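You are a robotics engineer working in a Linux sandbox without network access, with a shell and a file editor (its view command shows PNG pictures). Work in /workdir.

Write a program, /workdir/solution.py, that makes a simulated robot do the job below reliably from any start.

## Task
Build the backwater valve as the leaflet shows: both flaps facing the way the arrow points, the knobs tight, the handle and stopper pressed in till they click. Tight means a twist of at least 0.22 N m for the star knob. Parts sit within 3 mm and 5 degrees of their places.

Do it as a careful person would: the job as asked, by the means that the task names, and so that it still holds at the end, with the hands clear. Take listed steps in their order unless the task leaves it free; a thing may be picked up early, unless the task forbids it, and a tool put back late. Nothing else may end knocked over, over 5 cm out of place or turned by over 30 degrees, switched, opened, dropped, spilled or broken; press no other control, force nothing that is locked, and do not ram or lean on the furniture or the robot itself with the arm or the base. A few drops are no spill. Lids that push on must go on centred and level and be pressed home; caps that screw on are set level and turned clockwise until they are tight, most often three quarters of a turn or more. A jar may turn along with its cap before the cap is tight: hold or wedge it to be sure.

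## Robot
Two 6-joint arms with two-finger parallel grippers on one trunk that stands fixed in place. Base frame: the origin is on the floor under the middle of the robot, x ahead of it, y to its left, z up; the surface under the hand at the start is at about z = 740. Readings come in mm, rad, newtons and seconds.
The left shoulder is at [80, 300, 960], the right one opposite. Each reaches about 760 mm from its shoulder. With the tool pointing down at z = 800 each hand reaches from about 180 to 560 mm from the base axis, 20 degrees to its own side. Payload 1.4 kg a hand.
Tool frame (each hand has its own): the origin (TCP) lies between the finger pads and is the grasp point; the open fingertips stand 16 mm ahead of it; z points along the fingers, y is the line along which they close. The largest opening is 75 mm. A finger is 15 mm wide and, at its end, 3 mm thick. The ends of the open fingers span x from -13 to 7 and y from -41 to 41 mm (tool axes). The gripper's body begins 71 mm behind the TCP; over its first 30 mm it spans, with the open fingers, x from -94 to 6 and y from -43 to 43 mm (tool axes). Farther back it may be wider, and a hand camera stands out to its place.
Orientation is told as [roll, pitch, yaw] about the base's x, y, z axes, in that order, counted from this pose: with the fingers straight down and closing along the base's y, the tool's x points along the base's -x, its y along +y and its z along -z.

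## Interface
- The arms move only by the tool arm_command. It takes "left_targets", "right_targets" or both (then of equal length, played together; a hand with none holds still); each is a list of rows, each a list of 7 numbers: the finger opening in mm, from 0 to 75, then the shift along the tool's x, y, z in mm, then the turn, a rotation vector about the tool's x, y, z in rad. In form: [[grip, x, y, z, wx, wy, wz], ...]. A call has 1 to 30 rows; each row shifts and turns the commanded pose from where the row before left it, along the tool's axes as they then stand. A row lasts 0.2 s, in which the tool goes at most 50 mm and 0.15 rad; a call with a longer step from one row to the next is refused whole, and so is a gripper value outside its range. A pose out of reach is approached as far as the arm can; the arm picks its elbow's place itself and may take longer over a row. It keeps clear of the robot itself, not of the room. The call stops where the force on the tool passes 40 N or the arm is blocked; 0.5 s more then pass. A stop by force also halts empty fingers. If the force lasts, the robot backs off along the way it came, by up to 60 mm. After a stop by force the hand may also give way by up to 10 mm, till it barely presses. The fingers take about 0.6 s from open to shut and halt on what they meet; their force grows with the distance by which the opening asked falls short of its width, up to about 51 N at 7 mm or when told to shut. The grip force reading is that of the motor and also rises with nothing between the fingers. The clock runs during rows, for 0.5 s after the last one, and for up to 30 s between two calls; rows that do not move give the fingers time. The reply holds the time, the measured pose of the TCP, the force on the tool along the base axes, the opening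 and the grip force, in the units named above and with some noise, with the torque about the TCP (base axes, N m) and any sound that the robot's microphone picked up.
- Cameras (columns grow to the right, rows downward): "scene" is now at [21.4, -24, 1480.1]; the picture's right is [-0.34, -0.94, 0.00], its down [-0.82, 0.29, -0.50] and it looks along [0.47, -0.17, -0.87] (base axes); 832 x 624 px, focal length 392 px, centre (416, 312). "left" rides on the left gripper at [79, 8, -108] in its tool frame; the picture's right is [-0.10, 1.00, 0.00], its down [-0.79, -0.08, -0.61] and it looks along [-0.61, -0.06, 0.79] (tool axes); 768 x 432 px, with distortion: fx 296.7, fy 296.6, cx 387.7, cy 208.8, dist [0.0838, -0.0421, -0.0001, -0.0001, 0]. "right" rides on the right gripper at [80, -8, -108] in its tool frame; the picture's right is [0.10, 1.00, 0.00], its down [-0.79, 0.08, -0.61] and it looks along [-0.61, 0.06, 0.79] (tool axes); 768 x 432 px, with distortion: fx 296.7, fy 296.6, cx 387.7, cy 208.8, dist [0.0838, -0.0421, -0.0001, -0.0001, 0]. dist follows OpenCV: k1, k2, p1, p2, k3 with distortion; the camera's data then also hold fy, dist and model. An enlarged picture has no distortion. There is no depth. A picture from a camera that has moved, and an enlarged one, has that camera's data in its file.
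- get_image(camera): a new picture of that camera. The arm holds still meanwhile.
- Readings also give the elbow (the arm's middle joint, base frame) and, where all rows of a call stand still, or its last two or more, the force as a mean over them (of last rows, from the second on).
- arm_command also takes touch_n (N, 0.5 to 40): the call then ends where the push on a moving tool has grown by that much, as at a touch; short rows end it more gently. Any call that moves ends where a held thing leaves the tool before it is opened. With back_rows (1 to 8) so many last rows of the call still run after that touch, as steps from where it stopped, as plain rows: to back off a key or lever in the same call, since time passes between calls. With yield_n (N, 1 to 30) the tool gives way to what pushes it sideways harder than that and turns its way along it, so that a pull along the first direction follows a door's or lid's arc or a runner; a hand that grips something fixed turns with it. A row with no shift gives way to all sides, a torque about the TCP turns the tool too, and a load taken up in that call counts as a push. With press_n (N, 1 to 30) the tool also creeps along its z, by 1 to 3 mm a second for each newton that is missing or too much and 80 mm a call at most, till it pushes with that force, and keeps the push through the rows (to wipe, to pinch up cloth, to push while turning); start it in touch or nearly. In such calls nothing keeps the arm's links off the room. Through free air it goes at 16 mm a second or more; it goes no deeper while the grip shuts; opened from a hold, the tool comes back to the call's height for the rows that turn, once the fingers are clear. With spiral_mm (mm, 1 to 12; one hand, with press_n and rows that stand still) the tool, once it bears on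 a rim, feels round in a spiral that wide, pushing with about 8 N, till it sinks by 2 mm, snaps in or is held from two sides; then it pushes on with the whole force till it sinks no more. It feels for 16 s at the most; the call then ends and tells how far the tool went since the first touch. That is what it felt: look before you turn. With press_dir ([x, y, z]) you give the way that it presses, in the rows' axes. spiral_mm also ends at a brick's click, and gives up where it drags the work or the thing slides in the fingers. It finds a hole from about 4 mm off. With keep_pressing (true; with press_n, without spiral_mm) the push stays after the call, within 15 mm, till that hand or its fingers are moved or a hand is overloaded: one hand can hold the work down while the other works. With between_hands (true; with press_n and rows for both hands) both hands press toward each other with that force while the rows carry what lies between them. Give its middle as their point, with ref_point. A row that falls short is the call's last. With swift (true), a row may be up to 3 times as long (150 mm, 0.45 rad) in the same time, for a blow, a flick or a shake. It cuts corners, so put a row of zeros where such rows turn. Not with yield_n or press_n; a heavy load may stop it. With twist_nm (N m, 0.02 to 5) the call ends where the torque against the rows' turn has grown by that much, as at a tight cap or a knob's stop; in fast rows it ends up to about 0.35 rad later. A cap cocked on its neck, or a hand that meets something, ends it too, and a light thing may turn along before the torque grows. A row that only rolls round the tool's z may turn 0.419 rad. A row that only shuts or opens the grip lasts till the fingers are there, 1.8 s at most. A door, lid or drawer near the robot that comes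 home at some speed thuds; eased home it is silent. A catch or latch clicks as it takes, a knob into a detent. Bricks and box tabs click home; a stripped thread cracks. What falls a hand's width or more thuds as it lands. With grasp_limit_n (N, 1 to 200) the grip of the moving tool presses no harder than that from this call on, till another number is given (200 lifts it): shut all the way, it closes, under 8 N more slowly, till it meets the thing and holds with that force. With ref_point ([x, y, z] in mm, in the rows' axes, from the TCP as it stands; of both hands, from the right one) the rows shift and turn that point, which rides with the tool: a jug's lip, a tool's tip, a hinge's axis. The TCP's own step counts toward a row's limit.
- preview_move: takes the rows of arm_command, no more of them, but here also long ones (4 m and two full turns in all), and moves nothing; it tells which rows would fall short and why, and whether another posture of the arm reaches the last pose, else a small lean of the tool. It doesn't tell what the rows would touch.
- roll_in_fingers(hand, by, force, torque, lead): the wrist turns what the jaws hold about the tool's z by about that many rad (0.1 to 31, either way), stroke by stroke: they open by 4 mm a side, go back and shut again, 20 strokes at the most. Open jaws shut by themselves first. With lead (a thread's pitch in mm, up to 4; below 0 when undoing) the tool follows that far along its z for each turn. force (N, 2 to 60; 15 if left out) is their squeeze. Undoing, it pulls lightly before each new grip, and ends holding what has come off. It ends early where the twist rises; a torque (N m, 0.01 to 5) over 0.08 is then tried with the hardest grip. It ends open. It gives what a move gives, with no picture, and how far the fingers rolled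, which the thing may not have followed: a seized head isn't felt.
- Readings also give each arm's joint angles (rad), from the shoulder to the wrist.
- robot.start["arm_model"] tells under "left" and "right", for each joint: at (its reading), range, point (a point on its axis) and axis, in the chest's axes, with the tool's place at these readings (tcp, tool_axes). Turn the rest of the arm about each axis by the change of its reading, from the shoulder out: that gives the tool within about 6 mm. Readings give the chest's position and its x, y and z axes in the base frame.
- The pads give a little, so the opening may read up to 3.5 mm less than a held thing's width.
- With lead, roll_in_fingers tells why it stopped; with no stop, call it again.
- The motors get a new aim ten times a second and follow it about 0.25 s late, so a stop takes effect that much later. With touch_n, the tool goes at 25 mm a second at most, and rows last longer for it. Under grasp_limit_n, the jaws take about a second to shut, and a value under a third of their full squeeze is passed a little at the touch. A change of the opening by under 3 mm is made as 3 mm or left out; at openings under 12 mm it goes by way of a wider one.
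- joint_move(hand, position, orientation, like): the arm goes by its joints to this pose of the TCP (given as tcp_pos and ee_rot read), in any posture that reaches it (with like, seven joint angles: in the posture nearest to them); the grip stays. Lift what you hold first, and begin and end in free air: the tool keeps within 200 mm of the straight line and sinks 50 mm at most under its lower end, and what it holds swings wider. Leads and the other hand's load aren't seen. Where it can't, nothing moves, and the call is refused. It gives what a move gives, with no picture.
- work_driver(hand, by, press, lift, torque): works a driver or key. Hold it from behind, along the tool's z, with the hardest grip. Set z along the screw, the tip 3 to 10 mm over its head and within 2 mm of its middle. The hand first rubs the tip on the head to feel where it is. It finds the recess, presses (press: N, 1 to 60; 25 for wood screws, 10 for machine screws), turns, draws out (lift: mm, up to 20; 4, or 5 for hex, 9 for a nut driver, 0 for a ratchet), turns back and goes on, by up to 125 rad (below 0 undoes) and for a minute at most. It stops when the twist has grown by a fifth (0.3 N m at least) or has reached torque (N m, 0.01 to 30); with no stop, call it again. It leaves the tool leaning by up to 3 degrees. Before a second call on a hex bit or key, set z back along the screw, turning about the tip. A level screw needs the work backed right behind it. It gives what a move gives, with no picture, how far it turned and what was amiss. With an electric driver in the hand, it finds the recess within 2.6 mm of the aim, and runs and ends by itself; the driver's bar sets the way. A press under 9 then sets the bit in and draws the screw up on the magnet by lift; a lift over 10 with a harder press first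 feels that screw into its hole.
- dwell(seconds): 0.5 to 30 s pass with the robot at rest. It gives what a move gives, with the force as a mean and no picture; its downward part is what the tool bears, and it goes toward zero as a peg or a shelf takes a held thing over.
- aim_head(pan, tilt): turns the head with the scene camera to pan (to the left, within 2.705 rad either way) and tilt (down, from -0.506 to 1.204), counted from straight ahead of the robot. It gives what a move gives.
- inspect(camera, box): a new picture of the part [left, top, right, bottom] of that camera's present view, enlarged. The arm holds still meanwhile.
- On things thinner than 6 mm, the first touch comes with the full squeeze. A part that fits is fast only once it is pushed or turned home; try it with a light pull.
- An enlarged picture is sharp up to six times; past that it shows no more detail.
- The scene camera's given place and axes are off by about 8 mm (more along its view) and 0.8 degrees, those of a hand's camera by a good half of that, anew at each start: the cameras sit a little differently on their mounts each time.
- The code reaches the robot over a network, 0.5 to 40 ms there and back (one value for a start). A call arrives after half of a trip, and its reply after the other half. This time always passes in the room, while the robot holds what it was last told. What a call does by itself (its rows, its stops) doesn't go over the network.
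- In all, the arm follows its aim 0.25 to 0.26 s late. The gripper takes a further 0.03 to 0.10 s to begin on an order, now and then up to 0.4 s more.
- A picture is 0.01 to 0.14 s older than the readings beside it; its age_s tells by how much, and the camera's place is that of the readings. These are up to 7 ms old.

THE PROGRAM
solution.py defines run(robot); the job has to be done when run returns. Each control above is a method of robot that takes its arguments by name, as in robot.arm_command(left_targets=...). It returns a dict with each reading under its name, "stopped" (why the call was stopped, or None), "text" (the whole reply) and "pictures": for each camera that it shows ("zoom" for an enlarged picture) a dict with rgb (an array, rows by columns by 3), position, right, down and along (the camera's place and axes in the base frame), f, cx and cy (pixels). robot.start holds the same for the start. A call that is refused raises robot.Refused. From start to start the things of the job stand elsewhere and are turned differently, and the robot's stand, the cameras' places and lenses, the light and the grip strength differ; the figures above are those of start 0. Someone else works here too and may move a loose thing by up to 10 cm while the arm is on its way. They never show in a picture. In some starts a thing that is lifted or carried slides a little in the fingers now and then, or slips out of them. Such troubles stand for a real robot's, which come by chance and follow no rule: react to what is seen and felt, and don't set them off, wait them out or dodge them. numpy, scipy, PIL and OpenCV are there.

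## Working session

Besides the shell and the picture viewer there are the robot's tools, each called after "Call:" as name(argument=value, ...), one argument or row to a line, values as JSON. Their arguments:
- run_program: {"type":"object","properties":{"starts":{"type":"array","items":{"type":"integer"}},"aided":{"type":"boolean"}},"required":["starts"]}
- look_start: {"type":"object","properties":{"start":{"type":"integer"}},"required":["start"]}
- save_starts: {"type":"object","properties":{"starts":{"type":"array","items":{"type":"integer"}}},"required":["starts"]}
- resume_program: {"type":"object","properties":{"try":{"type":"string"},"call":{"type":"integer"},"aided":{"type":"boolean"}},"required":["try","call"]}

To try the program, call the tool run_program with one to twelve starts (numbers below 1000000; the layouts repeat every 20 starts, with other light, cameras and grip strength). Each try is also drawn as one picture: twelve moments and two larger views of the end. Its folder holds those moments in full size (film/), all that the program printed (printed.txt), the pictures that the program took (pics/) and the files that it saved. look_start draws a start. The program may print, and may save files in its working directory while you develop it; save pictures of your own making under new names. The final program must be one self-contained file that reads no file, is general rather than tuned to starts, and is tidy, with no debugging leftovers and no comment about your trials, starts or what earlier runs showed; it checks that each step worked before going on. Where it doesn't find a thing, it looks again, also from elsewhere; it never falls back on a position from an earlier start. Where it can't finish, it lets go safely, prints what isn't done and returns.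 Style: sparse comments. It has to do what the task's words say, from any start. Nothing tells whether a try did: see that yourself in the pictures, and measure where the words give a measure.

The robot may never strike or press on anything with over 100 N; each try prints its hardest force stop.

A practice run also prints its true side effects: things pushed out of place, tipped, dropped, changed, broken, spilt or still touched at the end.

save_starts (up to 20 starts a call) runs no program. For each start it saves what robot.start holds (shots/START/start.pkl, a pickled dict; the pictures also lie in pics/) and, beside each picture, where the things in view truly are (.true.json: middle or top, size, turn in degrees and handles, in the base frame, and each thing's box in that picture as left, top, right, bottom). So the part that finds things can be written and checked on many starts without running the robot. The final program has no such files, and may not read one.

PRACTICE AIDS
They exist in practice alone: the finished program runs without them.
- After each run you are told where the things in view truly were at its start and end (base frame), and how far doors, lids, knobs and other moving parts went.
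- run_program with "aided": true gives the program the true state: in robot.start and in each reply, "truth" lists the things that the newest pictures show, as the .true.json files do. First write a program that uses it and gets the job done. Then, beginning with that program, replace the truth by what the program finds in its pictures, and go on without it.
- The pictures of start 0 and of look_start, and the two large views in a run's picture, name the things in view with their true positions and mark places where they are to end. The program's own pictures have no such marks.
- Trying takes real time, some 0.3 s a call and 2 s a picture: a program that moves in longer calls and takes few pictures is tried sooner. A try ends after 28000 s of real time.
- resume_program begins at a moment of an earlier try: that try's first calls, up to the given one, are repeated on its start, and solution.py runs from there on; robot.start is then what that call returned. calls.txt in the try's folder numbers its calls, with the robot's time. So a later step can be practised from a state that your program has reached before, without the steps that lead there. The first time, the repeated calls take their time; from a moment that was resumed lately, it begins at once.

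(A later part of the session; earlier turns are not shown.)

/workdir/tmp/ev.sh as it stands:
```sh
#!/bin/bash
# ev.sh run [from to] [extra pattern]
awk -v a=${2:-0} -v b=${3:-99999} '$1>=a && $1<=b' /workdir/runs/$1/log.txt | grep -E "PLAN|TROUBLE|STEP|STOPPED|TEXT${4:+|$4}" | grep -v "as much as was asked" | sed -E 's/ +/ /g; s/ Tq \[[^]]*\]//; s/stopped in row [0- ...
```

```bash
cd /workdir; tmp/ev.sh 029_start31 0 9999 "travel|fingers|thing" | cut -c1-210 | tail -50; ls runs/029_start31/film
```

```text
 60 114s thing knob 4 <347.0,-135.0,-150.0 y-20 t0> [ 428.5 -339.9 752.4] yaw -110.3 
 60 114s thing handle <76.2,-206.0,-133.7 y60 t98> [344.4 -92.2 752.3] yaw -30.5 
 60 114s thing stopper <464.3,-127.6,-150.1 y-48 t0> [ 435.9 -456. 755.1] yaw -138.7 
 60 114s thing block <250.6,-154.7,-150.4 y-0 t0> [ 409.6 -242.1 756.6] yaw -90.2 
 60 114s === STEP steel gate
 61 114s PLAN steel gate 5.8: (take left w44([-5,0,125] 45)) (pass <0.2,-67.6,86.3 y158 t70> right w6([0,-41,97] 60)) put <-45.0,0.0,-90.0 y-0 t0>
 62 118s L fingers 58.00 | at [-531.8 -421.2 198.2] lag [-3.7 -2.4 3. ] open 58.1 F [ 0. -1. -0.] 
 63 124s L travel <-281.9,93.2,49.6 y-70 t133> | at [-280.3 92.4 52. ] lag [-0.8 -1.6 2.4] open 58.1 F [-0. 1. -0.] 
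 70 131s L fingers 0 | at [-292.7 116.1 -4.4] lag [ 0.2 0.2 -0.1] open 43.3 F [-2. -1. 0.] 
 73 134s PLAN steel gate 5.5: (pass <0.2,-67.6,86.3 y158 t70> right w6([0,-41,97] 60)) put <-45.0,0.0,-90.0 y-0 t0>
 75 148s L travel <-29.1,-190.9,133.4 y118 t123> | at [ -33.7 -191.8 121.2] lag [ -0.9 4.5 -12.2] open 43.3 F [ 0. 1. -1.] 
 77 150s R fingers 26 | at [ 551.9 -420.4 195.9] lag [ 0.7 1. -0.8] open 26.4 F [-1. -0. 0.] 
 79 160s R travel <28.3,-165.7,202.3 y66 t151> | at [ 30.2 -164.1 202.5] lag [ 1.5 -1.9 0.2] open 26.4 F [-2. 0. 0.] 
 86 167s R fingers 0 | at [ 4.4 -149.2 148.3] lag [-0. 0.1 -1.1] open 5.7 F [ 0. -0. 1.] 
 87 168s L fingers 63.80 | at [ -32.8 -190.3 123.7] lag [ 0.6 3.6 -9.7] open 64.0 F [-1. 2. -3.] 
 90 182s L travel [ 1.2 -0.3 1.7 1.2 0. 0. ] | at [-534.2 -419.3 195.7] lag [-1.8 0.1 0.5] open 64.2 F [-0. -1. -1.]
 90 182s PLAN steel gate 1.5: put <-45.0,0.0,-90.0 y-0 t0>
 92 193s R travel <-45.0,-52.3,125.4 y-90 t120> | at [-46.5 -53.4 122.7] lag [-1.2 1.4 -2.7] open 5.7 F [ 0. -0. -2.] 
 93 202s L travel [ 0.04 0.72 0.84 1.19 0.77 -1.14] 40 | at [-165.8 -20.4 174. ] lag [2.1 1.8 1.4] open 64.2 F [ 0. 1. -1.] 
 110 224s R fingers 16.20 | at [-46.2 -61. 38.3] lag [ 1.4 -0.6 5. ] open 16.7 F [-0. 0. 0.] 
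 112 230s L travel [ 1.2 -0.3 1.7 1.2 0. 0. ] | at [-534.5 -417.5 195. ] lag [ 0. 0.3 -0.2] open 64.2 F [ 0. 0. -0.] 
 114 238s R travel [-1.2 -0.3 1.7 1.2 0. 0. ] | at [ 552.2 -423.1 194.1] lag [-2. 0.7 -2.6] open 16.7 F [-1. -1. -0.] 
 115 238s === STEP black gate
 116 238s PLAN black gate 6.4: (take left w44([-6,0,125] 68)) (pass <16.4,-231.8,65.3 y-141 t47> right w6([0,41,97] 90)) (pass <25.1,-52.6,239.9 y-88 t80> left w14([0,9,118] 60)) put <25.0,-
 117 242s L fingers 58.00 | at [-534.1 -418.5 195.4] lag [-1. -0.1 0.2] open 58.3 F [-0. -0. 0.] 
 118 249s L travel <-302.2,148.8,38.5 y-70 t110> | at [-300.7 147.9 37.2] lag [-0.9 -1.6 -1.3] open 58.3 F [-2. -0. 1.] 
 126 257s L fingers 0 | at [-315.8 177.4 -7.5] lag [0.6 0.8 0.4] open 43.1 F [-1. -0. 1.] 
 129 260s PLAN black gate 6.4: (pass <16.4,-231.8,65.3 y-141 t47> right w6([0,41,97] 90)) (pass <25.1,-52.6,239.9 y-88 t80> left w14([0,9,118] 60)) put <25.0,-0.0,-132.0 y-0 t0>
 130 265s STOPPED the held thing left the tool
 130 265s TEXT heard: thud
 130 265s TEXT the held thing left the tool
 130 265s TROUBLE in travel : the black gate slipped out of the fingers
 130 265s TROUBLE in hand_over : the black gate slipped out of the fingers
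 130 265s TROUBLE in put : the black gate slipped out of the fingers
 131 266s L fingers 14.00 | at [-188. 124. 145.6] lag [ 0.2 0.4 -0.5] open 14.1 F [-0. 0. 0.] 
 132 272s L travel [ 1.2 -0.3 1.7 1.2 0. 0. ] | at [-535.1 -417.2 195.1] lag [ 0.3 1. -0.1] open 14.1 F [ 0. -0. 0.] 
 136 283s L travel [-0.15 1.01 0.7 0.72 0.11 1.12] 50 | at [-214. 122.5 39.1] lag [ 0.4 -0.9 1.1] open 14.1 F [ 4. -0. -0.] 
 142 297s R travel [ 0.2 0.81 0.75 1.31 -0.01 -1.73] 50 | at [243.9 14.3 89.2] lag [0.1 0.1 0.8] open 16.7 F [-1. -1. -0.] 
 145 305s L travel [ 1.2 -0.3 1.7 1.2 0. 0. ] | at [-537. -415.9 195. ] lag [ 1.6 2.9 -0.2] open 14.1 F [ 0. -0. 1.] 
 147 314s R travel [-1.2 -0.3 1.7 1.2 0. 0. ] | at [ 555.7 -420.6 197.7] lag [ 0.5 -2.8 1. ] open 16.7 F [ 0. 0. -0.] 
 147 314s NO PLAN black gate <-102.4,200.9,-147.1 y74 t88> pick 0 put 32
 147 314s TROUBLE in put : no way found to bring the black gate to its place
 148 314s NO PLAN black gate <-102.4,200.9,-147.1 y74 t88> pick 0 put 32
 148 314s TROUBLE in put : no way found to bring the black gate to its place
 149 314s NO PLAN black gate <-102.4,200.9,-147.1 y74 t88> pick 0 put 32
 149 314s TROUBLE in put : no way found to bring the black gate to its place
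 150 314s NO PLAN black gate <-102.4,200.9,-147.1 y74 t88> pick 0 put 32
 150 314s TROUBLE in put : no way found to bring the black gate to its place
 151 314s NO PLAN black gate <-102.4,200.9,-147.1 y74 t88> pick 0 put 32
 151 314s TROUBLE in put : no way found to bring the black gate to its place
00_0s.png
01_16s.png
02_40s.png
03_66s.png
04_90s.png
05_112s.png
06_143s.png
07_179s.png
08_230s.png
09_272s.png
10_315s.png
11_323s.png
```

View /workdir/runs/029_start31/film/11_323s.png

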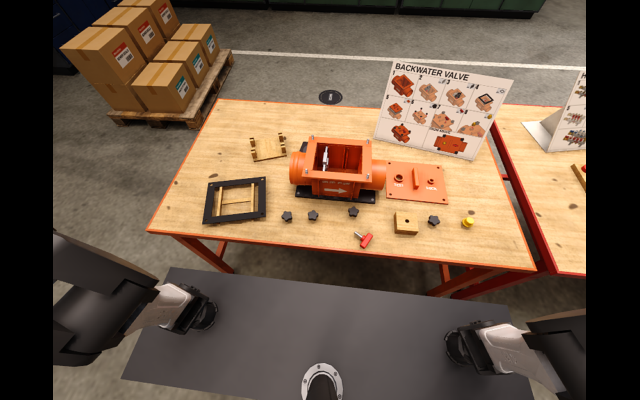

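```bash
cd /workdir; for r in runs/0{17,18,19,2}*; do [ -f $r/log.txt ] || continue; n=$(grep -c "left the tool" $r/log.txt); last=$(tail -1 $r/log.txt | awk '{print $1,$2}'); first=$(head -1 $r/log.txt | awk '{print $1}'); echo "$(basename $r) [$first..$last] $(grep -E "slipped out" $r/log.txt | awk '!s[$1]++ {printf "%s@%s:%s %s; ", $1,$2,$8,$9}')"; done
```

```text
017_start0 [0..577 1311s] 
017_start13 [0..163 303s] 
017_start15 [0..129 214s] 
017_start2 [0..129 221s] 
018_start2 [0..22 61s] 
019_start0 [0..287 469s] 
019_start1 [0..334 583s] 
019_start13 [0..292 547s] 
019_start15 [0..968 2059s] 
019_start2 [0..1001 2168s] 
019_start4 [0..369 662s] 367@659s:black gate; 
020_start2 [59.. ] 
021_start2 [60..164 266s] 
022_start2 [290..466 762s] 
023_start2 [290..863 1411s] 
024_start2 [290..515 1030s] 
025_start0 [0..19 14s] 
025_start1 [0..19 14s] 
025_start12 [0..23 14s] 
025_start13 [0..23 33s] 
025_start14 [0..661 1518s] 443@900s:knob 1; 
025_start15 [0..806 2084s] 
025_start18 [0..319 628s] 195@424s:gasket slipped; 
025_start3 [0..21 14s] 
025_start4 [0..826 2111s] 
025_start6 [0..904 2273s] 
025_start8 [0..63 126s] 
025_start9 [0..139 252s] 
026_start18 [184..572 1244s] 195@429s:gasket slipped; 315@674s:lid slipped; 
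027_start0 [0..823 1534s] 
027_start1 [0..969 2092s] 
027_start14 [0..840 2028s] 
027_start3 [0..943 2155s] 
027_start8 [0..410 868s] 
027_start9 [0..928 2149s] 
028_start8 [182..829 1774s] 
029_start0 [0..1030 1961s] 
029_start25 [0..1125 2118s] 889@1619s:knob 4; 1115@2092s:handle slipped; 
029_start30 [0..1207 2197s] 
029_start31 [0..151 314s] 130@265s:black gate; 
029_start32 [0..1263 2295s] 367@638s:knob 1; 
029_start33 [0..509 1020s] 
```

```bash
cd /workdir; sed -n 60,149p src/parts.py; grep -n "grips=" src/*.py | head; grep -n "^def \|^class \|    def " src/vis.py
```

```text
    s = frame_boxes(Shape(), (82, 64), (110, 90), 0, 3)
    for z in (0, 3):
        s.loop(rectangle(-110, 110, -90, 90), z).loop(rectangle(-82, 82, -64, 64), z)
    for x, y in STUDS:
        s.ring(x, y, 4.55, 3)
    return s


def gate_shape():
    """Origin in the middle of the lower edge, x to the flap's side."""
    plate = [(0, -59.2), (0, 59.2), (-3, 62.2), (-116.7, 62.2), (-116.7, -62.2), (-3, -62.2)]
    s = Shape().loop(plate, -3, ALONG_X).loop(plate, 3, ALONG_X).solid(plate, -3, 3, ALONG_X).ring(-56, 0, 44, -3, ALONG_X)
    s.box(-6.3, 6.3, -21.7, 21.7, 111.4, 130.3).box(3, 11.5, -15.8, 15.8, 99.6, 108.9, False)
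    s.loop(rectangle(-108.9, -99.6, -15.8, 15.8), 11.5, ALONG_X)
    return s.drum(-58, 0, 48.5, 3, 6.6, ALONG_X, (1,), False).drum(-58, 0, 19.8, 6.6, 9.6, ALONG_X, (1,), False)


def gate_marks():
    """What tells a gate's faces apart."""
    s = gate_shape()
    s.lines = [(a, b) for a, b in s.lines if max(abs(a[1]), abs(b[1])) < 55 and max(a[2], b[2]) < 110]
    return s


def knob_shape():
    """A lobe lies along x."""
    a = np.arange(60) * math.pi / 30
    star = (16.8 + 2.45 * np.cos(5 * a))[:, None] * np.c_[np.cos(a), np.sin(a)]
    s = Shape().loop(star * 1.005, 25.1).loop(star * 0.99, 12.35).drum(0, 0, 8.85, 0, 12.35, rings=(0,))
    for k in range(5):
        s.solid(np.r_[[(0, 0)], star[np.arange(-6, 7, 2) + 12 * k] * 0.98], 12.5, 24.9)
        s.drum(LOBE_AT, 0, LOBE, 13.4, 24.1, pose(R=rz(k * FIFTH)), ())
    return s


def handle_shape():
    """Origin at the end of the shaft, the bar along x."""
    s = Shape().drum(0, 0, 4, 0, 1.5, rings=(), sides=False).drum(0, 0, 5.5, 1.5, 31, rings=(0,)).drum(0, 0, 11, 31, 39, rings=(0,))
    return s.rounded((-27.6, -8, 39), (27.6, 8, 57.6), 3.6)


def stopper_shape():
    s = Shape().drum(0, 0, 11.9, 0, 11.5, rings=(0,)).drum(0, 0, 17.5, 11.5, 14.1)
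    return s.drum(0, 0, 12.9, 14.1, 30.5, rings=(1,)).ring(0, 0, 11.4, 32)


def rack_shape():
    s = Shape().box(-60, 60, -70, 70, 0, 10)
    for x, dx, y in itertools.product((-35, 35), (-9, 9), (-61.5, 61.5)):
        s.box(x + dx - 5, x + dx + 5, y - 8.5, y + 8.5, 10, 45, False)
    return s


def leaflet_shape():
    board = [(-210, -96, 0), (210, -96, 0), (210, 38, 265), (-210, 38, 265)]
    return Shape().path(board, closed=True).hull(board + [(-210, 97, 0), (210, 97, 0)])


BODY, LID, GASKET, GATE, KNOB = body_shape(), lid_shape(), gasket_shape(), gate_shape(), knob_shape()
HANDLE, STOPPER, RACK, LEAFLET = handle_shape(), stopper_shape(), rack_shape(), leaflet_shape()
BLOCK = Shape().box(-35, 35, -35, 35, 0, 34).ring(0, 0, 7, 34)
REST = Shape().box(-65, -55, -88, 88, 0, 16, False).box(55, 65, -88, 88, 0, 16, False).box(-55, 55, -10, 10, 0, 16, False)

# A rest is a way of lying on the bench, with the turn after which it looks the same; marks tell like ends apart.
Sort = collections.namedtuple("Sort", "shape colour area support rests marks level", defaults=[None, TABLE])


def rest(shape, period, R=np.eye(3), level=TABLE):
    middle, lowest = R @ sum(shape.bounds) / 2, (np.concatenate(shape.corners) @ R[2]).min()
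    return pose((-middle[0], -middle[1], level - lowest), R), rad(period)


def tipped(shape, *tilts):
    return [rest(shape, 360, ry(-rad(tilt))) for tilt in tilts]


GATE_SORT = Sort(GATE, "other", 14000, 0.5, [rest(GATE, 360, ry(rad(2)), TABLE + 10)] + tipped(GATE, 88, -93), gate_marks())
KNOB_SORT = Sort(KNOB, "dark", 1100, 0.58, [rest(KNOB, 72), rest(KNOB, 72, rx(math.pi))] + tipped(KNOB, 59, 90))
BODY_SORT = Sort(BODY, "orange", 60000, 0.55, [(pose((0, 0, FLANGE)), 2 * math.pi)], flow_marks())
GATES, KNOBS = ["steel gate", "black gate"], [f"knob {k + 1}" for k in range(4)]
SORTS = {
    "leaflet": Sort(LEAFLET, "white", 90000, 0.45, [rest(LEAFLET, 140)]),
    "lid": Sort(LID, "orange", 36000, 0.55, [rest(LID, 360)], lid_marks()),
    "gasket": Sort(GASKET, "dark", 17000, 0.55, [rest(GASKET, 180, level=TABLE + 16), rest(GASKET, 180)]),
    **dict.fromkeys(GATES, GATE_SORT),
    **dict.fromkeys(KNOBS, KNOB_SORT),
    "handle": Sort(HANDLE, "red", 1200, 0.52, [rest(HANDLE, 360, rx(rad(98))), rest(HANDLE, 180), rest(HANDLE, 180, rx(math.pi))]),
    "stopper": Sort(STOPPER, "yellow", 1000, 0.55, [rest(STOPPER, 0), rest(STOPPER, 0, rx(math.pi))] + tipped(STOPPER, 64, 106)),
    "block": Sort(BLOCK, "other", 500, 0.62, [rest(BLOCK, 90)]),
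}
src/arm.py:273:    def send(self, aims, grips=None, **options):
src/dev.py:146:    def send(self, aims, grips=None, **kw):
src/plan.py:99:    return kind._replace(grips=list(filter(free, kind.grips())))
5:class Shape:
8:    def __init__(self):
11:    def hull(self, points, frame=None):
17:    def solid(self, outline, z0, z1, frame=None):
20:    def path(self, points, frame=None, closed=False):
25:    def loop(self, outline, z, frame=None):
28:    def box(self, x0, x1, y0, y1, z0, z1, edges=True):
36:    def ring(self, x, y, r, z, frame=None):
39:    def drum(self, x, y, r, z0, z1, frame=None, rings=(0, 1), sides=True):
47:    def rounded(self, low, high, r):
54:    def add(self, other, T=np.eye(4), edges=True):
63:    def planes(self):
67:    def cloud(self):
79:    def bounds(self):
83:    def distance(self, P):
87:    def clearance(self, P, radius=0.0, within=60.0):
92:    def hides(self, P, eye, grow=-0.4):
111:    def segments(self, eye):
123:    def samples(self, eye, step):
136:def rectangle(x0, x1, y0, y1):
140:def circle(x, y, r, n):
150:def camera_pose(picture):
155:def colour_masks(rgb):
170:def patches(mask, opening=3):
176:class View:
179:    def __init__(self, picture, T=None):
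194:    def without(self, *names):
199:    def project(self, P):
203:    def ray(self, uv):
207:    def on_plane(self, uv, z):
211:    def inside(self, uv, border=3):
214:    def sees(self, P):
222:    def edges_of(self, shape, T, spacing=5.0):
232:    def pixels(self, point, mm):
235:    def doubt(self, W):
239:    def information(self, shape, T, centre):
247:    def pick(self, image, uv):
251:    def nearness(self, radius):
265:    def colour(self, name):
270:    def share(self, shape, T, colour):
277:    def floor(self, z):
284:    def whole(self, mask):
287:    def contrast(self, uv, normal, reach):
295:def strength(g):
299:def jacobian(view, W, normal, centre):
306:class Fit:
307:    def __init__(self, T, support=0.0, count=0, info=np.zeros((6, 6)), centre=np.zeros(3)):
310:    def spread(self):
315:def stiffness(sizes, R=np.eye(3)):
321:def fit_edges(shape, T, views, loose, reach=12, centre=None, prior=None, spacing=5.0):
355:def edge_score(maps, u, v, normal):
361:def likely_poses(shape, T, view, stiff, centre, keep):
373:    def scores(x):
376:    def distinct(x, count):
391:def find_edges(shape, T, views, loose, centre=None, keep=3, spacing=5.0):
397:    def merit(fit):
404:def sweep(shape, rests, view, seen, centre, radius, keep=5):
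```

```bash
cd /workdir; sed -n 150,428p src/vis.py
```

```text
def camera_pose(picture):
    u, _, vt = np.linalg.svd(np.c_[picture["right"], picture["down"], picture["along"]])
    return pose(picture["position"], u @ vt)


def colour_masks(rgb):
    """The parts' colours, told against the wood of the bench."""
    c, wood = np.log(cv2.GaussianBlur(rgb.astype(np.float32), (0, 0), 0.8) + 12), vec(0.18, 0.34, 5.4)
    tint = np.stack([c[..., 0] - c[..., 1], c[..., 1] - c[..., 2], c.max(2)], -1)
    near = (np.abs(tint - wood) < (0.13, 0.17, 0.3)).all(2)
    redder, yellower, lighter = np.moveaxis(tint - (np.median(tint[near], 0) if near.mean() > 0.02 else wood), 2, 0)
    wood = (np.abs(redder) < 0.12) & (np.abs(yellower) < 0.15) & (lighter > -0.45)
    return {"wood": wood, "other": ~wood,
            "dark": (redder < 0.25) & (lighter < -0.55) & (yellower < np.clip(-0.4 - 0.55 * lighter, -0.1, 0.3)),
            "red": (redder > 0.4) & (yellower < 0.45 * redder - 0.22) & (lighter > -1.1),
            "orange": (redder > 0.12) & (yellower > -0.25) & (yellower < redder + 0.3) & ((lighter > -0.35) | (redder > 0.45)),
            "yellow": (yellower > np.maximum(0.3, 2 * redder + 0.2)) & (lighter > -0.8),
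            "white": (yellower < -0.13) & (redder < 0.02) & (lighter > -0.4)}


def patches(mask, opening=3):
    """The pixels of each connected patch."""
    labels = ndimage.label(cv2.morphologyEx(mask.astype(np.uint8), cv2.MORPH_OPEN, np.ones((opening, opening))))[0]
    return [(np.argwhere(labels[box] == k + 1) + [s.start for s in box])[:, ::-1] for k, box in enumerate(ndimage.find_objects(labels))]


class View:
    """A picture without distortion, the camera's pose, and what stands in the way."""

    def __init__(self, picture, T=None):
        self.T = camera_pose(picture) if T is None else T
        self.f, self.c = float(picture["f"]), vec(picture["cx"], picture["cy"]) - 0.5
        self.rgb = np.ascontiguousarray(picture["rgb"])
        self.size = vec(*self.rgb.shape[1::-1])
        if picture.get("dist") is not None:
            K = np.array([[self.f, 0, self.c[0]], [0, picture["fy"], self.c[1]], [0, 0, 1]])
            self.rgb = cv2.undistort(self.rgb, K, np.array(picture["dist"], float), None, K * [[1], [1], [1]])
            self.free = cv2.undistort(np.full(self.rgb.shape[:2], 255, np.uint8), K, np.array(picture["dist"], float)) > 250
        else:
            self.free = np.ones(self.rgb.shape[:2], bool)
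        tone = np.log(cv2.GaussianBlur(self.rgb.astype(np.float32), (0, 0), 0.8) + 25.0)
        self.tone = (tone @ np.array([[0.5, 0.9, 0.5], [0.5, -0.9, 0.5], [0.3, 0, -1.0]])).astype(np.float32)
        self.blocks, self.maps = {}, {}

    def without(self, *names):
        view = copy.copy(self)
        view.blocks = {name: block for name, block in self.blocks.items() if name not in names}
        return view

    def project(self, P):
        Q = apply(inv(self.T), P)
        return self.c + self.f * Q[..., :2] / np.maximum(Q[..., 2:], 1e-3)

    def ray(self, uv):
        uv = np.asarray(uv, float)
        return np.concatenate([(uv - self.c) / self.f, np.ones(uv.shape[:-1] + (1,))], -1) @ self.T[:3, :3].T

    def on_plane(self, uv, z):
        d = self.ray(uv)
        return self.T[:3, 3] + d * (z - self.T[2, 3]) / d[..., 2:]

    def inside(self, uv, border=3):
        return ((uv > border) & (uv < self.size - 1 - border)).all(-1)

    def sees(self, P):
        uv = self.project(P)
        ok = self.inside(uv) & (apply(inv(self.T), P)[:, 2] > 15)
        ok[ok] = self.free[uv[ok, 1].astype(int), uv[ok, 0].astype(int)]
        for shape, T, grow in self.blocks.values():
            ok[ok] = ~shape.hides(apply(inv(T), P[ok]), apply(inv(T), self.T[:3, 3]), grow)
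        return ok

    def edges_of(self, shape, T, spacing=5.0):
        P, D = shape.samples(apply(inv(T), self.T[:3, 3]), spacing / self.f)
        W = apply(T, P)
        ok = self.sees(W)
        P, W, D = P[ok], W[ok], D[ok] @ T[:3, :3].T
        uv = self.project(W)
        along = self.project(W + 0.1 * D) - uv
        along /= np.linalg.norm(along, axis=1)[:, None] + 1e-12
        return P, uv, along[:, ::-1] * (1, -1)

    def pixels(self, point, mm):
        return mm * self.f / np.linalg.norm(point - self.T[:3, 3])

    def doubt(self, W):
        """Variance (px) to give each edge point for the errors that neighbouring points share."""
        return len(W) / 30 * (0.1 + self.pixels(W.mean(0), 0.15) ** 2)

    def information(self, shape, T, centre):
        """What this view would tell about the shape's pose."""
        P, _, normal = self.edges_of(shape, T, 4.0)
        if len(P) < 12:
            return np.zeros((6, 6))
        J = jacobian(self, apply(T, P), normal, centre)
        return J.T @ J / (1 + self.doubt(apply(T, P)))

    def pick(self, image, uv):
        m = uv.astype(np.float32)
        return cv2.remap(image, m[..., 0], m[..., 1], cv2.INTER_LINEAR, borderMode=cv2.BORDER_REPLICATE)

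    def nearness(self, radius):
        """For eight directions, at half size: how strong an edge of that direction lies within about radius pixels."""
        if 0 not in self.maps:
            gx, gy = (cv2.Sobel(self.tone, cv2.CV_32F, k, 1 - k, ksize=3) / 4 for k in (1, 0))
            c, s = (cv2.GaussianBlur(m.sum(2), (0, 0), 1.2) for m in (gx * gx - gy * gy, 2 * gx * gy))
            size, angle = strength(1.2 * np.sqrt(np.hypot(c, s))), np.arctan2(s, c) / 2
            self.maps[0] = [cv2.dilate(size * (np.abs(wrap(angle - k * math.pi / 8, math.pi)) < 0.3), np.ones((2, 2)), anchor=(0, 0))[::2, ::2]
                            for k in range(8)]
        if radius not in self.maps:
            disc = cv2.getStructuringElement(cv2.MORPH_ELLIPSE, (radius // 3 * 2 + 1,) * 2)
            maps = [cv2.GaussianBlur(cv2.dilate(m, disc), (0, 0), radius / 4) for m in self.maps[0]]
            self.maps[radius] = np.array([m - 0.7 * cv2.GaussianBlur(m, (0, 0), 2 * radius) for m in maps])
        return self.maps[radius]

    def colour(self, name):
        if name not in self.maps:
            self.maps.update(colour_masks(self.rgb))
        return self.maps[name]

    def share(self, shape, T, colour):
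        """How much of the shape is in sight, and how much of that has this colour."""
        W = apply(T, shape.cloud)
        seen = self.sees(W)
        u, v = self.project(W[seen]).round().astype(int).T
        return seen.mean(), cv2.dilate(self.colour(colour).astype(np.uint8), np.ones((5, 5)))[v, u].sum() / max(len(u), 1)

    def floor(self, z):
        """Where every fourth pixel meets this level, and whether nothing known hides that point."""
        uv = np.stack(np.meshgrid(*(np.arange(1.5, n, 4) for n in self.size)), -1)
        W, seen = self.on_plane(uv, z), self.ray(uv)[..., 2] < -0.05
        seen[seen] = self.sees(W[seen])
        return W, seen

    def whole(self, mask):
        return cv2.resize(mask.astype(np.uint8), None, fx=4, fy=4, interpolation=cv2.INTER_NEAREST)[:int(self.size[1]), :int(self.size[0])] > 0

    def contrast(self, uv, normal, reach):
        """Colour change across each edge point, at whole pixel offsets from -reach to reach."""
        line = uv[:, None] + normal[:, None] * np.arange(-reach - 1, reach + 2)[None, :, None]
        side = (normal[:, ::-1] * (1, -1))[:, None]
        tone = sum(self.pick(self.tone, line + side * s) for s in (-1.5, 0, 1.5)) / 3
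        return np.linalg.norm(tone[:, 2:] - tone[:, :-2], axis=2)


def strength(g):
    return g * g / (g * g + 0.1 ** 2)


def jacobian(view, W, normal, centre):
    R = view.T[:3, :3]
    Q = (W - view.T[:3, 3]) @ R
    g = (np.c_[normal, -(normal * Q[:, :2]).sum(1) / Q[:, 2]] * (view.f / Q[:, 2:])) @ R.T
    return np.c_[g, np.cross(W - centre, g)]


class Fit:
    def __init__(self, T, support=0.0, count=0, info=np.zeros((6, 6)), centre=np.zeros(3)):
        self.T, self.support, self.count, self.info, self.centre = T, support, count, info, centre

    def spread(self):
        """Covariance (mm, rad) of the pose about its centre."""
        return np.linalg.inv(self.info + np.diag([1e-4] * 3 + [1.0] * 3))


def stiffness(sizes, R=np.eye(3)):
    """The information matrix for errors of these sizes along and about the axes R; a matrix stays as it is."""
    A, sizes = np.kron(np.eye(2), R), np.asarray(sizes, float)
    return sizes if sizes.ndim == 2 else A @ np.diag(1 / sizes ** 2) @ A.T


def fit_edges(shape, T, views, loose, reach=12, centre=None, prior=None, spacing=5.0):
    """Moves the shape till its edges lie on those in the views; loose is how far it may be off from the prior."""
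    centre = T[:3, 3].copy() if centre is None else centre
    prior = T if prior is None else prior
    stiff, anchor = stiffness(loose), apply(inv(T), centre)
    for width in [r for r in (40, 28, 18, 12, 8, 5, 3) if r <= reach] + [3]:
        found = []
        for view in views:
            P, uv, normal = view.edges_of(shape, T, spacing)
            if len(P):
                g = view.contrast(uv, normal, width + 1)
                a, b, c = g[:, :-2], g[:, 1:-1], g[:, 2:]
                score = np.where((b >= a) & (b > c), strength(b) * np.sqrt(b / (g.max(1, keepdims=True) + 1e-6)), 0)
                at = np.arange(-width, width + 1) + np.clip(0.5 * (a - c) / np.minimum(a - 2 * b + c, -1e-6), -0.5, 0.5)
                found.append((view, P, normal, (uv * normal).sum(1)[:, None] + at, score))
        if sum(len(f[1]) for f in found) < 12:
            return Fit(T)
        for sigma in width * vec(0.7, 0.5, 0.35, 0.25):
            centre = apply(T, anchor)
            info, pull, good = np.zeros((6, 6)), np.zeros(6), []
            for view, P, normal, at, score in found:
                W = apply(T, P)
                off = at - (view.project(W) * normal).sum(1)[:, None]
                like = score * np.exp(-0.5 * (off / sigma) ** 2)
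                w = like / (like.sum(1, keepdims=True) + 0.1) / (4 * sigma * sigma + view.doubt(W))
                J = jacobian(view, W, normal, centre)
                info += J.T @ (J * w.sum(1)[:, None])
                pull += J.T @ (w * off).sum(1)
                good.append((score * np.exp(-0.5 * (off / 1.5) ** 2)).max(1))
            T = twisted(T, np.linalg.solve(info + stiff, pull + stiff @ twist_between(T, prior, centre)), centre)
    good = np.concatenate(good)
    return Fit(T, float(good.mean()), len(good), info, centre)


def edge_score(maps, u, v, normal):
    direction = np.round(np.arctan2(normal[:, 1], normal[:, 0]) * 8 / math.pi).astype(int) % 8
    u, v = (np.clip(c / 2 + 0.25, 0, n - 1).astype(int) for c, n in ((u, maps.shape[2]), (v, maps.shape[1])))
    return maps[direction, v, u].mean(-1)


def likely_poses(shape, T, view, stiff, centre, keep):
    """Twists of the shape, within what stiff allows, that bring its edges near those in the picture."""
    P, uv, normal = view.edges_of(shape, T, 5.0)
    if len(P) < 12:
        return []
    pick, rng = np.linspace(0, len(P) - 1, min(len(P), 160)).astype(int), np.random.default_rng(0)
    W, uv, normal = apply(T, P[pick]), uv[pick], normal[pick]
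    Ju, Jv, J = (jacobian(view, W, n, centre) for n in (np.tile((1.0, 0), (len(W), 1)), np.tile((0, 1.0), (len(W), 1)), normal))
    metric, spread = J.T @ J / len(J), np.linalg.inv(stiff)
    sizes = np.sqrt(np.abs(np.linalg.eigvals(spread @ metric)))
    radius = next((r for r in (2, 3, 4, 6, 8, 12) if np.prod(np.maximum(2.5 * sizes / r, 1)) < 500), 16)

    def scores(x):
        return edge_score(view.nearness(radius), uv[:, 0] + x @ Ju.T, uv[:, 1] + x @ Jv.T, normal) - 0.004 * ((x @ stiff) * x).sum(-1)

    def distinct(x, count):
        x, chosen = x[np.argsort(-scores(x))[:400]], []
        while len(x) and len(chosen) < count:
            chosen.append(x[0])
            x = x[(((x - x[0]) @ metric) * (x - x[0])).sum(1) > 1.5 * radius ** 2]
        return np.array(chosen)

    x = distinct(np.r_[np.zeros((1, 6)), 1.25 * rng.normal(size=(5000, 6)) @ np.linalg.cholesky(spread).T], 16)
    for radius in [r for r in (16, 12, 8, 6, 4, 3, 3, 2) if r <= radius]:
        near = x[:, None] + rng.normal(size=(len(x), 100, 6)) @ np.linalg.cholesky(np.linalg.inv(2 * stiff + 4 * metric / radius ** 2)).T
        near[:, 0] = x
        x = near[np.arange(len(x)), scores(near).argmax(1)]
    return distinct(x, keep)


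def find_edges(shape, T, views, loose, centre=None, keep=3, spacing=5.0):
    """The best of the fits that begin at the likely poses in the first view."""
    centre, stiff = apply(T, sum(shape.bounds) / 2) if centre is None else centre, stiffness(loose)
    fits = [fit_edges(shape, twisted(T, x, centre), views, stiff, 8, centre + x[:3], T, spacing)
            for x in likely_poses(shape, T, views[0], stiff, centre, keep)]

    def merit(fit):
        x = twist_between(T, fit.T, centre)
        return fit.support - 0.004 * x @ stiff @ x

    return max(fits, key=merit, default=Fit(T, centre=centre))


def sweep(shape, rests, view, seen, centre, radius, keep=5):
    """Tries a shape's rests at all turns and places within the radius, against the pixels seen; returns the best fits."""
    size, scale = np.linalg.norm((shape.bounds[1] - shape.bounds[0])[:2]) / 2, view.pixels(centre, 1.0)
    reach = next((r for r in (2, 3, 4, 6, 8, 12) if 11 * r > max(radius, 0.8 * size) * scale), 16)
    step, bare = reach / scale, view.without(*view.blocks)
    grid = vec(*itertools.product(range(-30, 31), range(-30, 31), [0])) * step
    grid, maps, found = grid[np.linalg.norm(grid, axis=1) <= radius + step / 2], view.nearness(reach) * seen[::2, ::2], []
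    facing = math.atan2(*(centre - view.T[:3, 3])[1::-1]) - math.pi / 2
    middle = sum(shape.bounds) / 2
    for rest, period in rests:
        found.append([])
        under = view.on_plane(view.project(centre), apply(rest, middle)[2]) * (1, 1, 0)
        for yaw in np.linspace(-period / 2, period / 2, int(period * size / step / 1.2) + 1, endpoint=False):
            T = pose(under, rz(facing + yaw)) @ rest
            P, _, normal = bare.edges_of(shape, T, 3.0)
            if len(P) > 11:
                some = np.linspace(0, len(P) - 1, min(len(P), 120)).astype(int)
                score = edge_score(maps, *np.moveaxis(view.project(apply(T, P[some]) + grid[:, None]), 2, 0), normal[some])
                found[-1].append((score.max(), shifted(T, grid[score.argmax()])))
    chosen, corners = [max(some, key=lambda f: f[0])[1] for some in found if some], np.concatenate(shape.corners)
    for _, T in sorted(sum(found, []), key=lambda f: -f[0]):
        if len(chosen) < keep + len(rests) - 1 and all(np.abs(apply(T, corners) - apply(other, corners)).max() > 2.5 * step for other in chosen):
            chosen.append(T)
    fits = [fit_edges(shape, T, [view], AT_REST, min(12, 2 * reach), apply(T, middle), spacing=3) for T in chosen]
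    return sorted(fits, key=lambda fit: -fit.support)
```

```bash
cd /workdir; cat tmp/ed.py; sed -n 120,165p src/dev.py; sed -n 1,133p src/vis.py | sed -n 5,133p | grep -v "^$" | sed -n 50,118p
```

```text
class Ed:
    def __init__(s,name): s.p=f'/workdir/src/{name}.py';s.s=open(s.p).read()
    def __call__(s,a,b):
        assert s.s.count(a)==1,(s.p,s.s.count(a),a)
        s.s=s.s.replace(a,b);open(s.p,'w').write(s.s);return s
    def between(s,a,b,new):
        i=s.s.index(a);j=s.s.index(b,i+1);s.s=s.s[:i]+new+s.s[j:];open(s.p,'w').write(s.s);return s
    """Truth against the believed middle, corrected by the survey's offset (aided runs only)."""
    key = {'steel gate': 'steel flap', 'black gate': 'black flap', 'lid': 'valve lid', 'gasket': 'lid gasket', 'stopper': 'stopper', 'handle': 'handle'}.get(thing.name, 'star knob')
    ts = [t for t in DEV['truth'] if key in t['name']]
    if not ts: return ''
    t = min(ts, key=lambda t: math.dist(t['centre'], thing.middle()))
    return f"true {t['centre']} y{t['yaw']} t{t.get('tilt')}"
traced(globals().get('Job'), 'gauge', lambda c, r, arm, lead, w: f"{brief(arm.held.T)} lead {apply(local(arm.held.T), lead).round(1).tolist()} {true_at(c, arm.held)}")
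traced(globals().get('Job'), 'clasp', lambda c, r, arm, *a: status(arm), True)
if 'Job' in globals():
    _solve = Planner.solve
    def solve(self, **kw):
        t = time.process_time()
        try: plan = _solve(self, **kw)
        except Trouble:
            log('NO PLAN', self.thing.name, brief(self.thing.T), 'pick', np.isfinite(self.rest[0]).sum(), 'put', np.isfinite(self.put.min(0)).sum()); raise
        log(f'PLAN {self.thing.name} {self.total:.1f} cpu {time.process_time() - t:.1f}:', ' '.join(brief(s) if s[0] != 'put' else 'put ' + brief(s[1][2 % len(s[1])]) for s in plan)); return plan
    Planner.solve = solve
    _persist = Job.persist
    def persist(self, step, *a, **kw):
        if a: log('=== STEP', a[0])
        r = _persist(self, step, *a, **kw)
        if a:
            self.done.append(a[0]); checkpoint(a[0] + ' done'); self.done.pop()
        return r
    Job.persist = persist
    _send = Arm.send
    def send(self, aims, grips=None, **kw):
        r = _send(self, aims, grips, **kw)
        if 'twist_nm' in kw or sys._getframe(1).f_code.co_name in ('press', 'work_in'): log('send', {k: v for k, v in kw.items() if k != 'press_dir'}, status(self))
        return r
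    Arm.send = send
    _run = run
    def run(robot):
        try: _run(robot)
        except Exception: log(traceback.format_exc()); print(traceback.format_exc()[-600:]); checkpoint('crash')
        print('calls', DEV['calls'], 'pics', DEV['pics'], 'real', round(time.time() - DEV['t0']), 'rss', resource.getrusage(resource.RUSAGE_SELF).ru_maxrss // 1024)
    def resume(robot, path, skip=()):
        global Job
        job = restore(robot, path); job.clicked = set(job.clicked); [setattr(t, 'missed', []) for t in job.things.values()]; [setattr(a, 'askew', False) for a in job.arms]; job.done += list(skip)
        try:
            for name, step, *arguments in job.steps():
                if name not in job.done:
                    job.persist(step, name, *arguments); job.done.append(name)
            print('built')
        except Trouble as why: print('Stopped', why); job.give_up()
        except Exception: log(traceback.format_exc()); print(traceback.format_exc()[-600:]); checkpoint('crash')
    def cloud(self):
        """Points about a centimetre apart all over the surface."""
        points = list(self.corners)
        for p in self.corners:
            for tri in p[ConvexHull(p).simplices]:
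                n = int(np.linalg.norm(tri - np.roll(tri, 1, 0), axis=1).max() / 6) + 1
                points.append(np.array([(i, j, n - i - j) for i in range(n + 1) for j in range(n + 1 - i)]) @ tri / n)
        points, corners = np.concatenate(points), sum(map(len, self.corners))
        points = points[np.union1d(np.unique(np.floor(points / 12), axis=0, return_index=True)[1], range(corners))]
        return points[self.distance(points) > -1]
    def bounds(self):
        p = np.concatenate(self.corners)
        return p.min(0), p.max(0)
    def distance(self, P):
        planes, first = self.planes
        return np.maximum.reduceat(P @ planes[:, :3].T + planes[:, 3], first, axis=1).min(1)
    def clearance(self, P, radius=0.0, within=60.0):
        low, high = self.bounds
        near = np.maximum(low - P, P - high).max(1) < within + radius
        return min(within, (self.distance(P[near]) - (radius * np.ones(len(P)))[near]).min()) if near.any() else within
    def hides(self, P, eye, grow=-0.4):
        hidden = np.zeros(len(P), bool)
        if not self.solids:
            return hidden
        low, high = self.bounds
        rays = P - eye
        near = (np.linalg.norm(np.cross(rays, (low + high) / 2 - eye), axis=1)
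                < (np.linalg.norm(high - low) / 2 + 8) * np.linalg.norm(rays, axis=1))
        planes, first = self.planes
        for some in batches(np.flatnonzero(near), 1000):
            a = P[some] @ planes[:, :3].T + (planes[:, 3] - grow)
            slope = planes[:, :3] @ eye + (planes[:, 3] - grow) - a
            slope[np.abs(slope) < 1e-9] = 1e-9
            t = -a / slope
            enter = np.maximum.reduceat(np.where(slope < 0, t, 0.0), first, axis=1)
            leave = np.minimum.reduceat(np.where(slope > 0, t, 1.0), first, axis=1)
            hidden[some] = (np.maximum(enter, 0) < np.minimum(leave, 1)).any(1)
        return hidden
    def segments(self, eye):
        lines = list(self.lines)
        for a, b, r in self.tubes:
            axis = unit(b - a)
            v = eye - a - axis * ((eye - a) @ axis)
            c = r / np.linalg.norm(v)
            if c < 1:
                for s in (-1, 1):
                    o = r * (c * unit(v) + s * math.sqrt(1 - c * c) * np.cross(axis, unit(v)))
                    lines.append((a + o, b + o))
        return np.array(lines)
    def samples(self, eye, step):
        """Points and directions along the edges seen from eye, step apart in angle."""
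        L = self.segments(eye)
        D = L[:, 1] - L[:, 0]
        ray = L.mean(1) - eye
        total = np.r_[0, np.cumsum(np.linalg.norm(np.cross(D, ray), axis=1) / (ray * ray).sum(1) + 1e-9)]
        at = np.arange(step / 2, total[-1], max(step, total[-1] / 2500))
        k = np.searchsorted(total, at) - 1
        P = L[k, 0] + D[k] * ((at - total[k]) / (total[k + 1] - total[k]))[:, None]
        seen = ~self.hides(P, eye)
        return P[seen], (D / np.linalg.norm(D, axis=1)[:, None])[k][seen]
```

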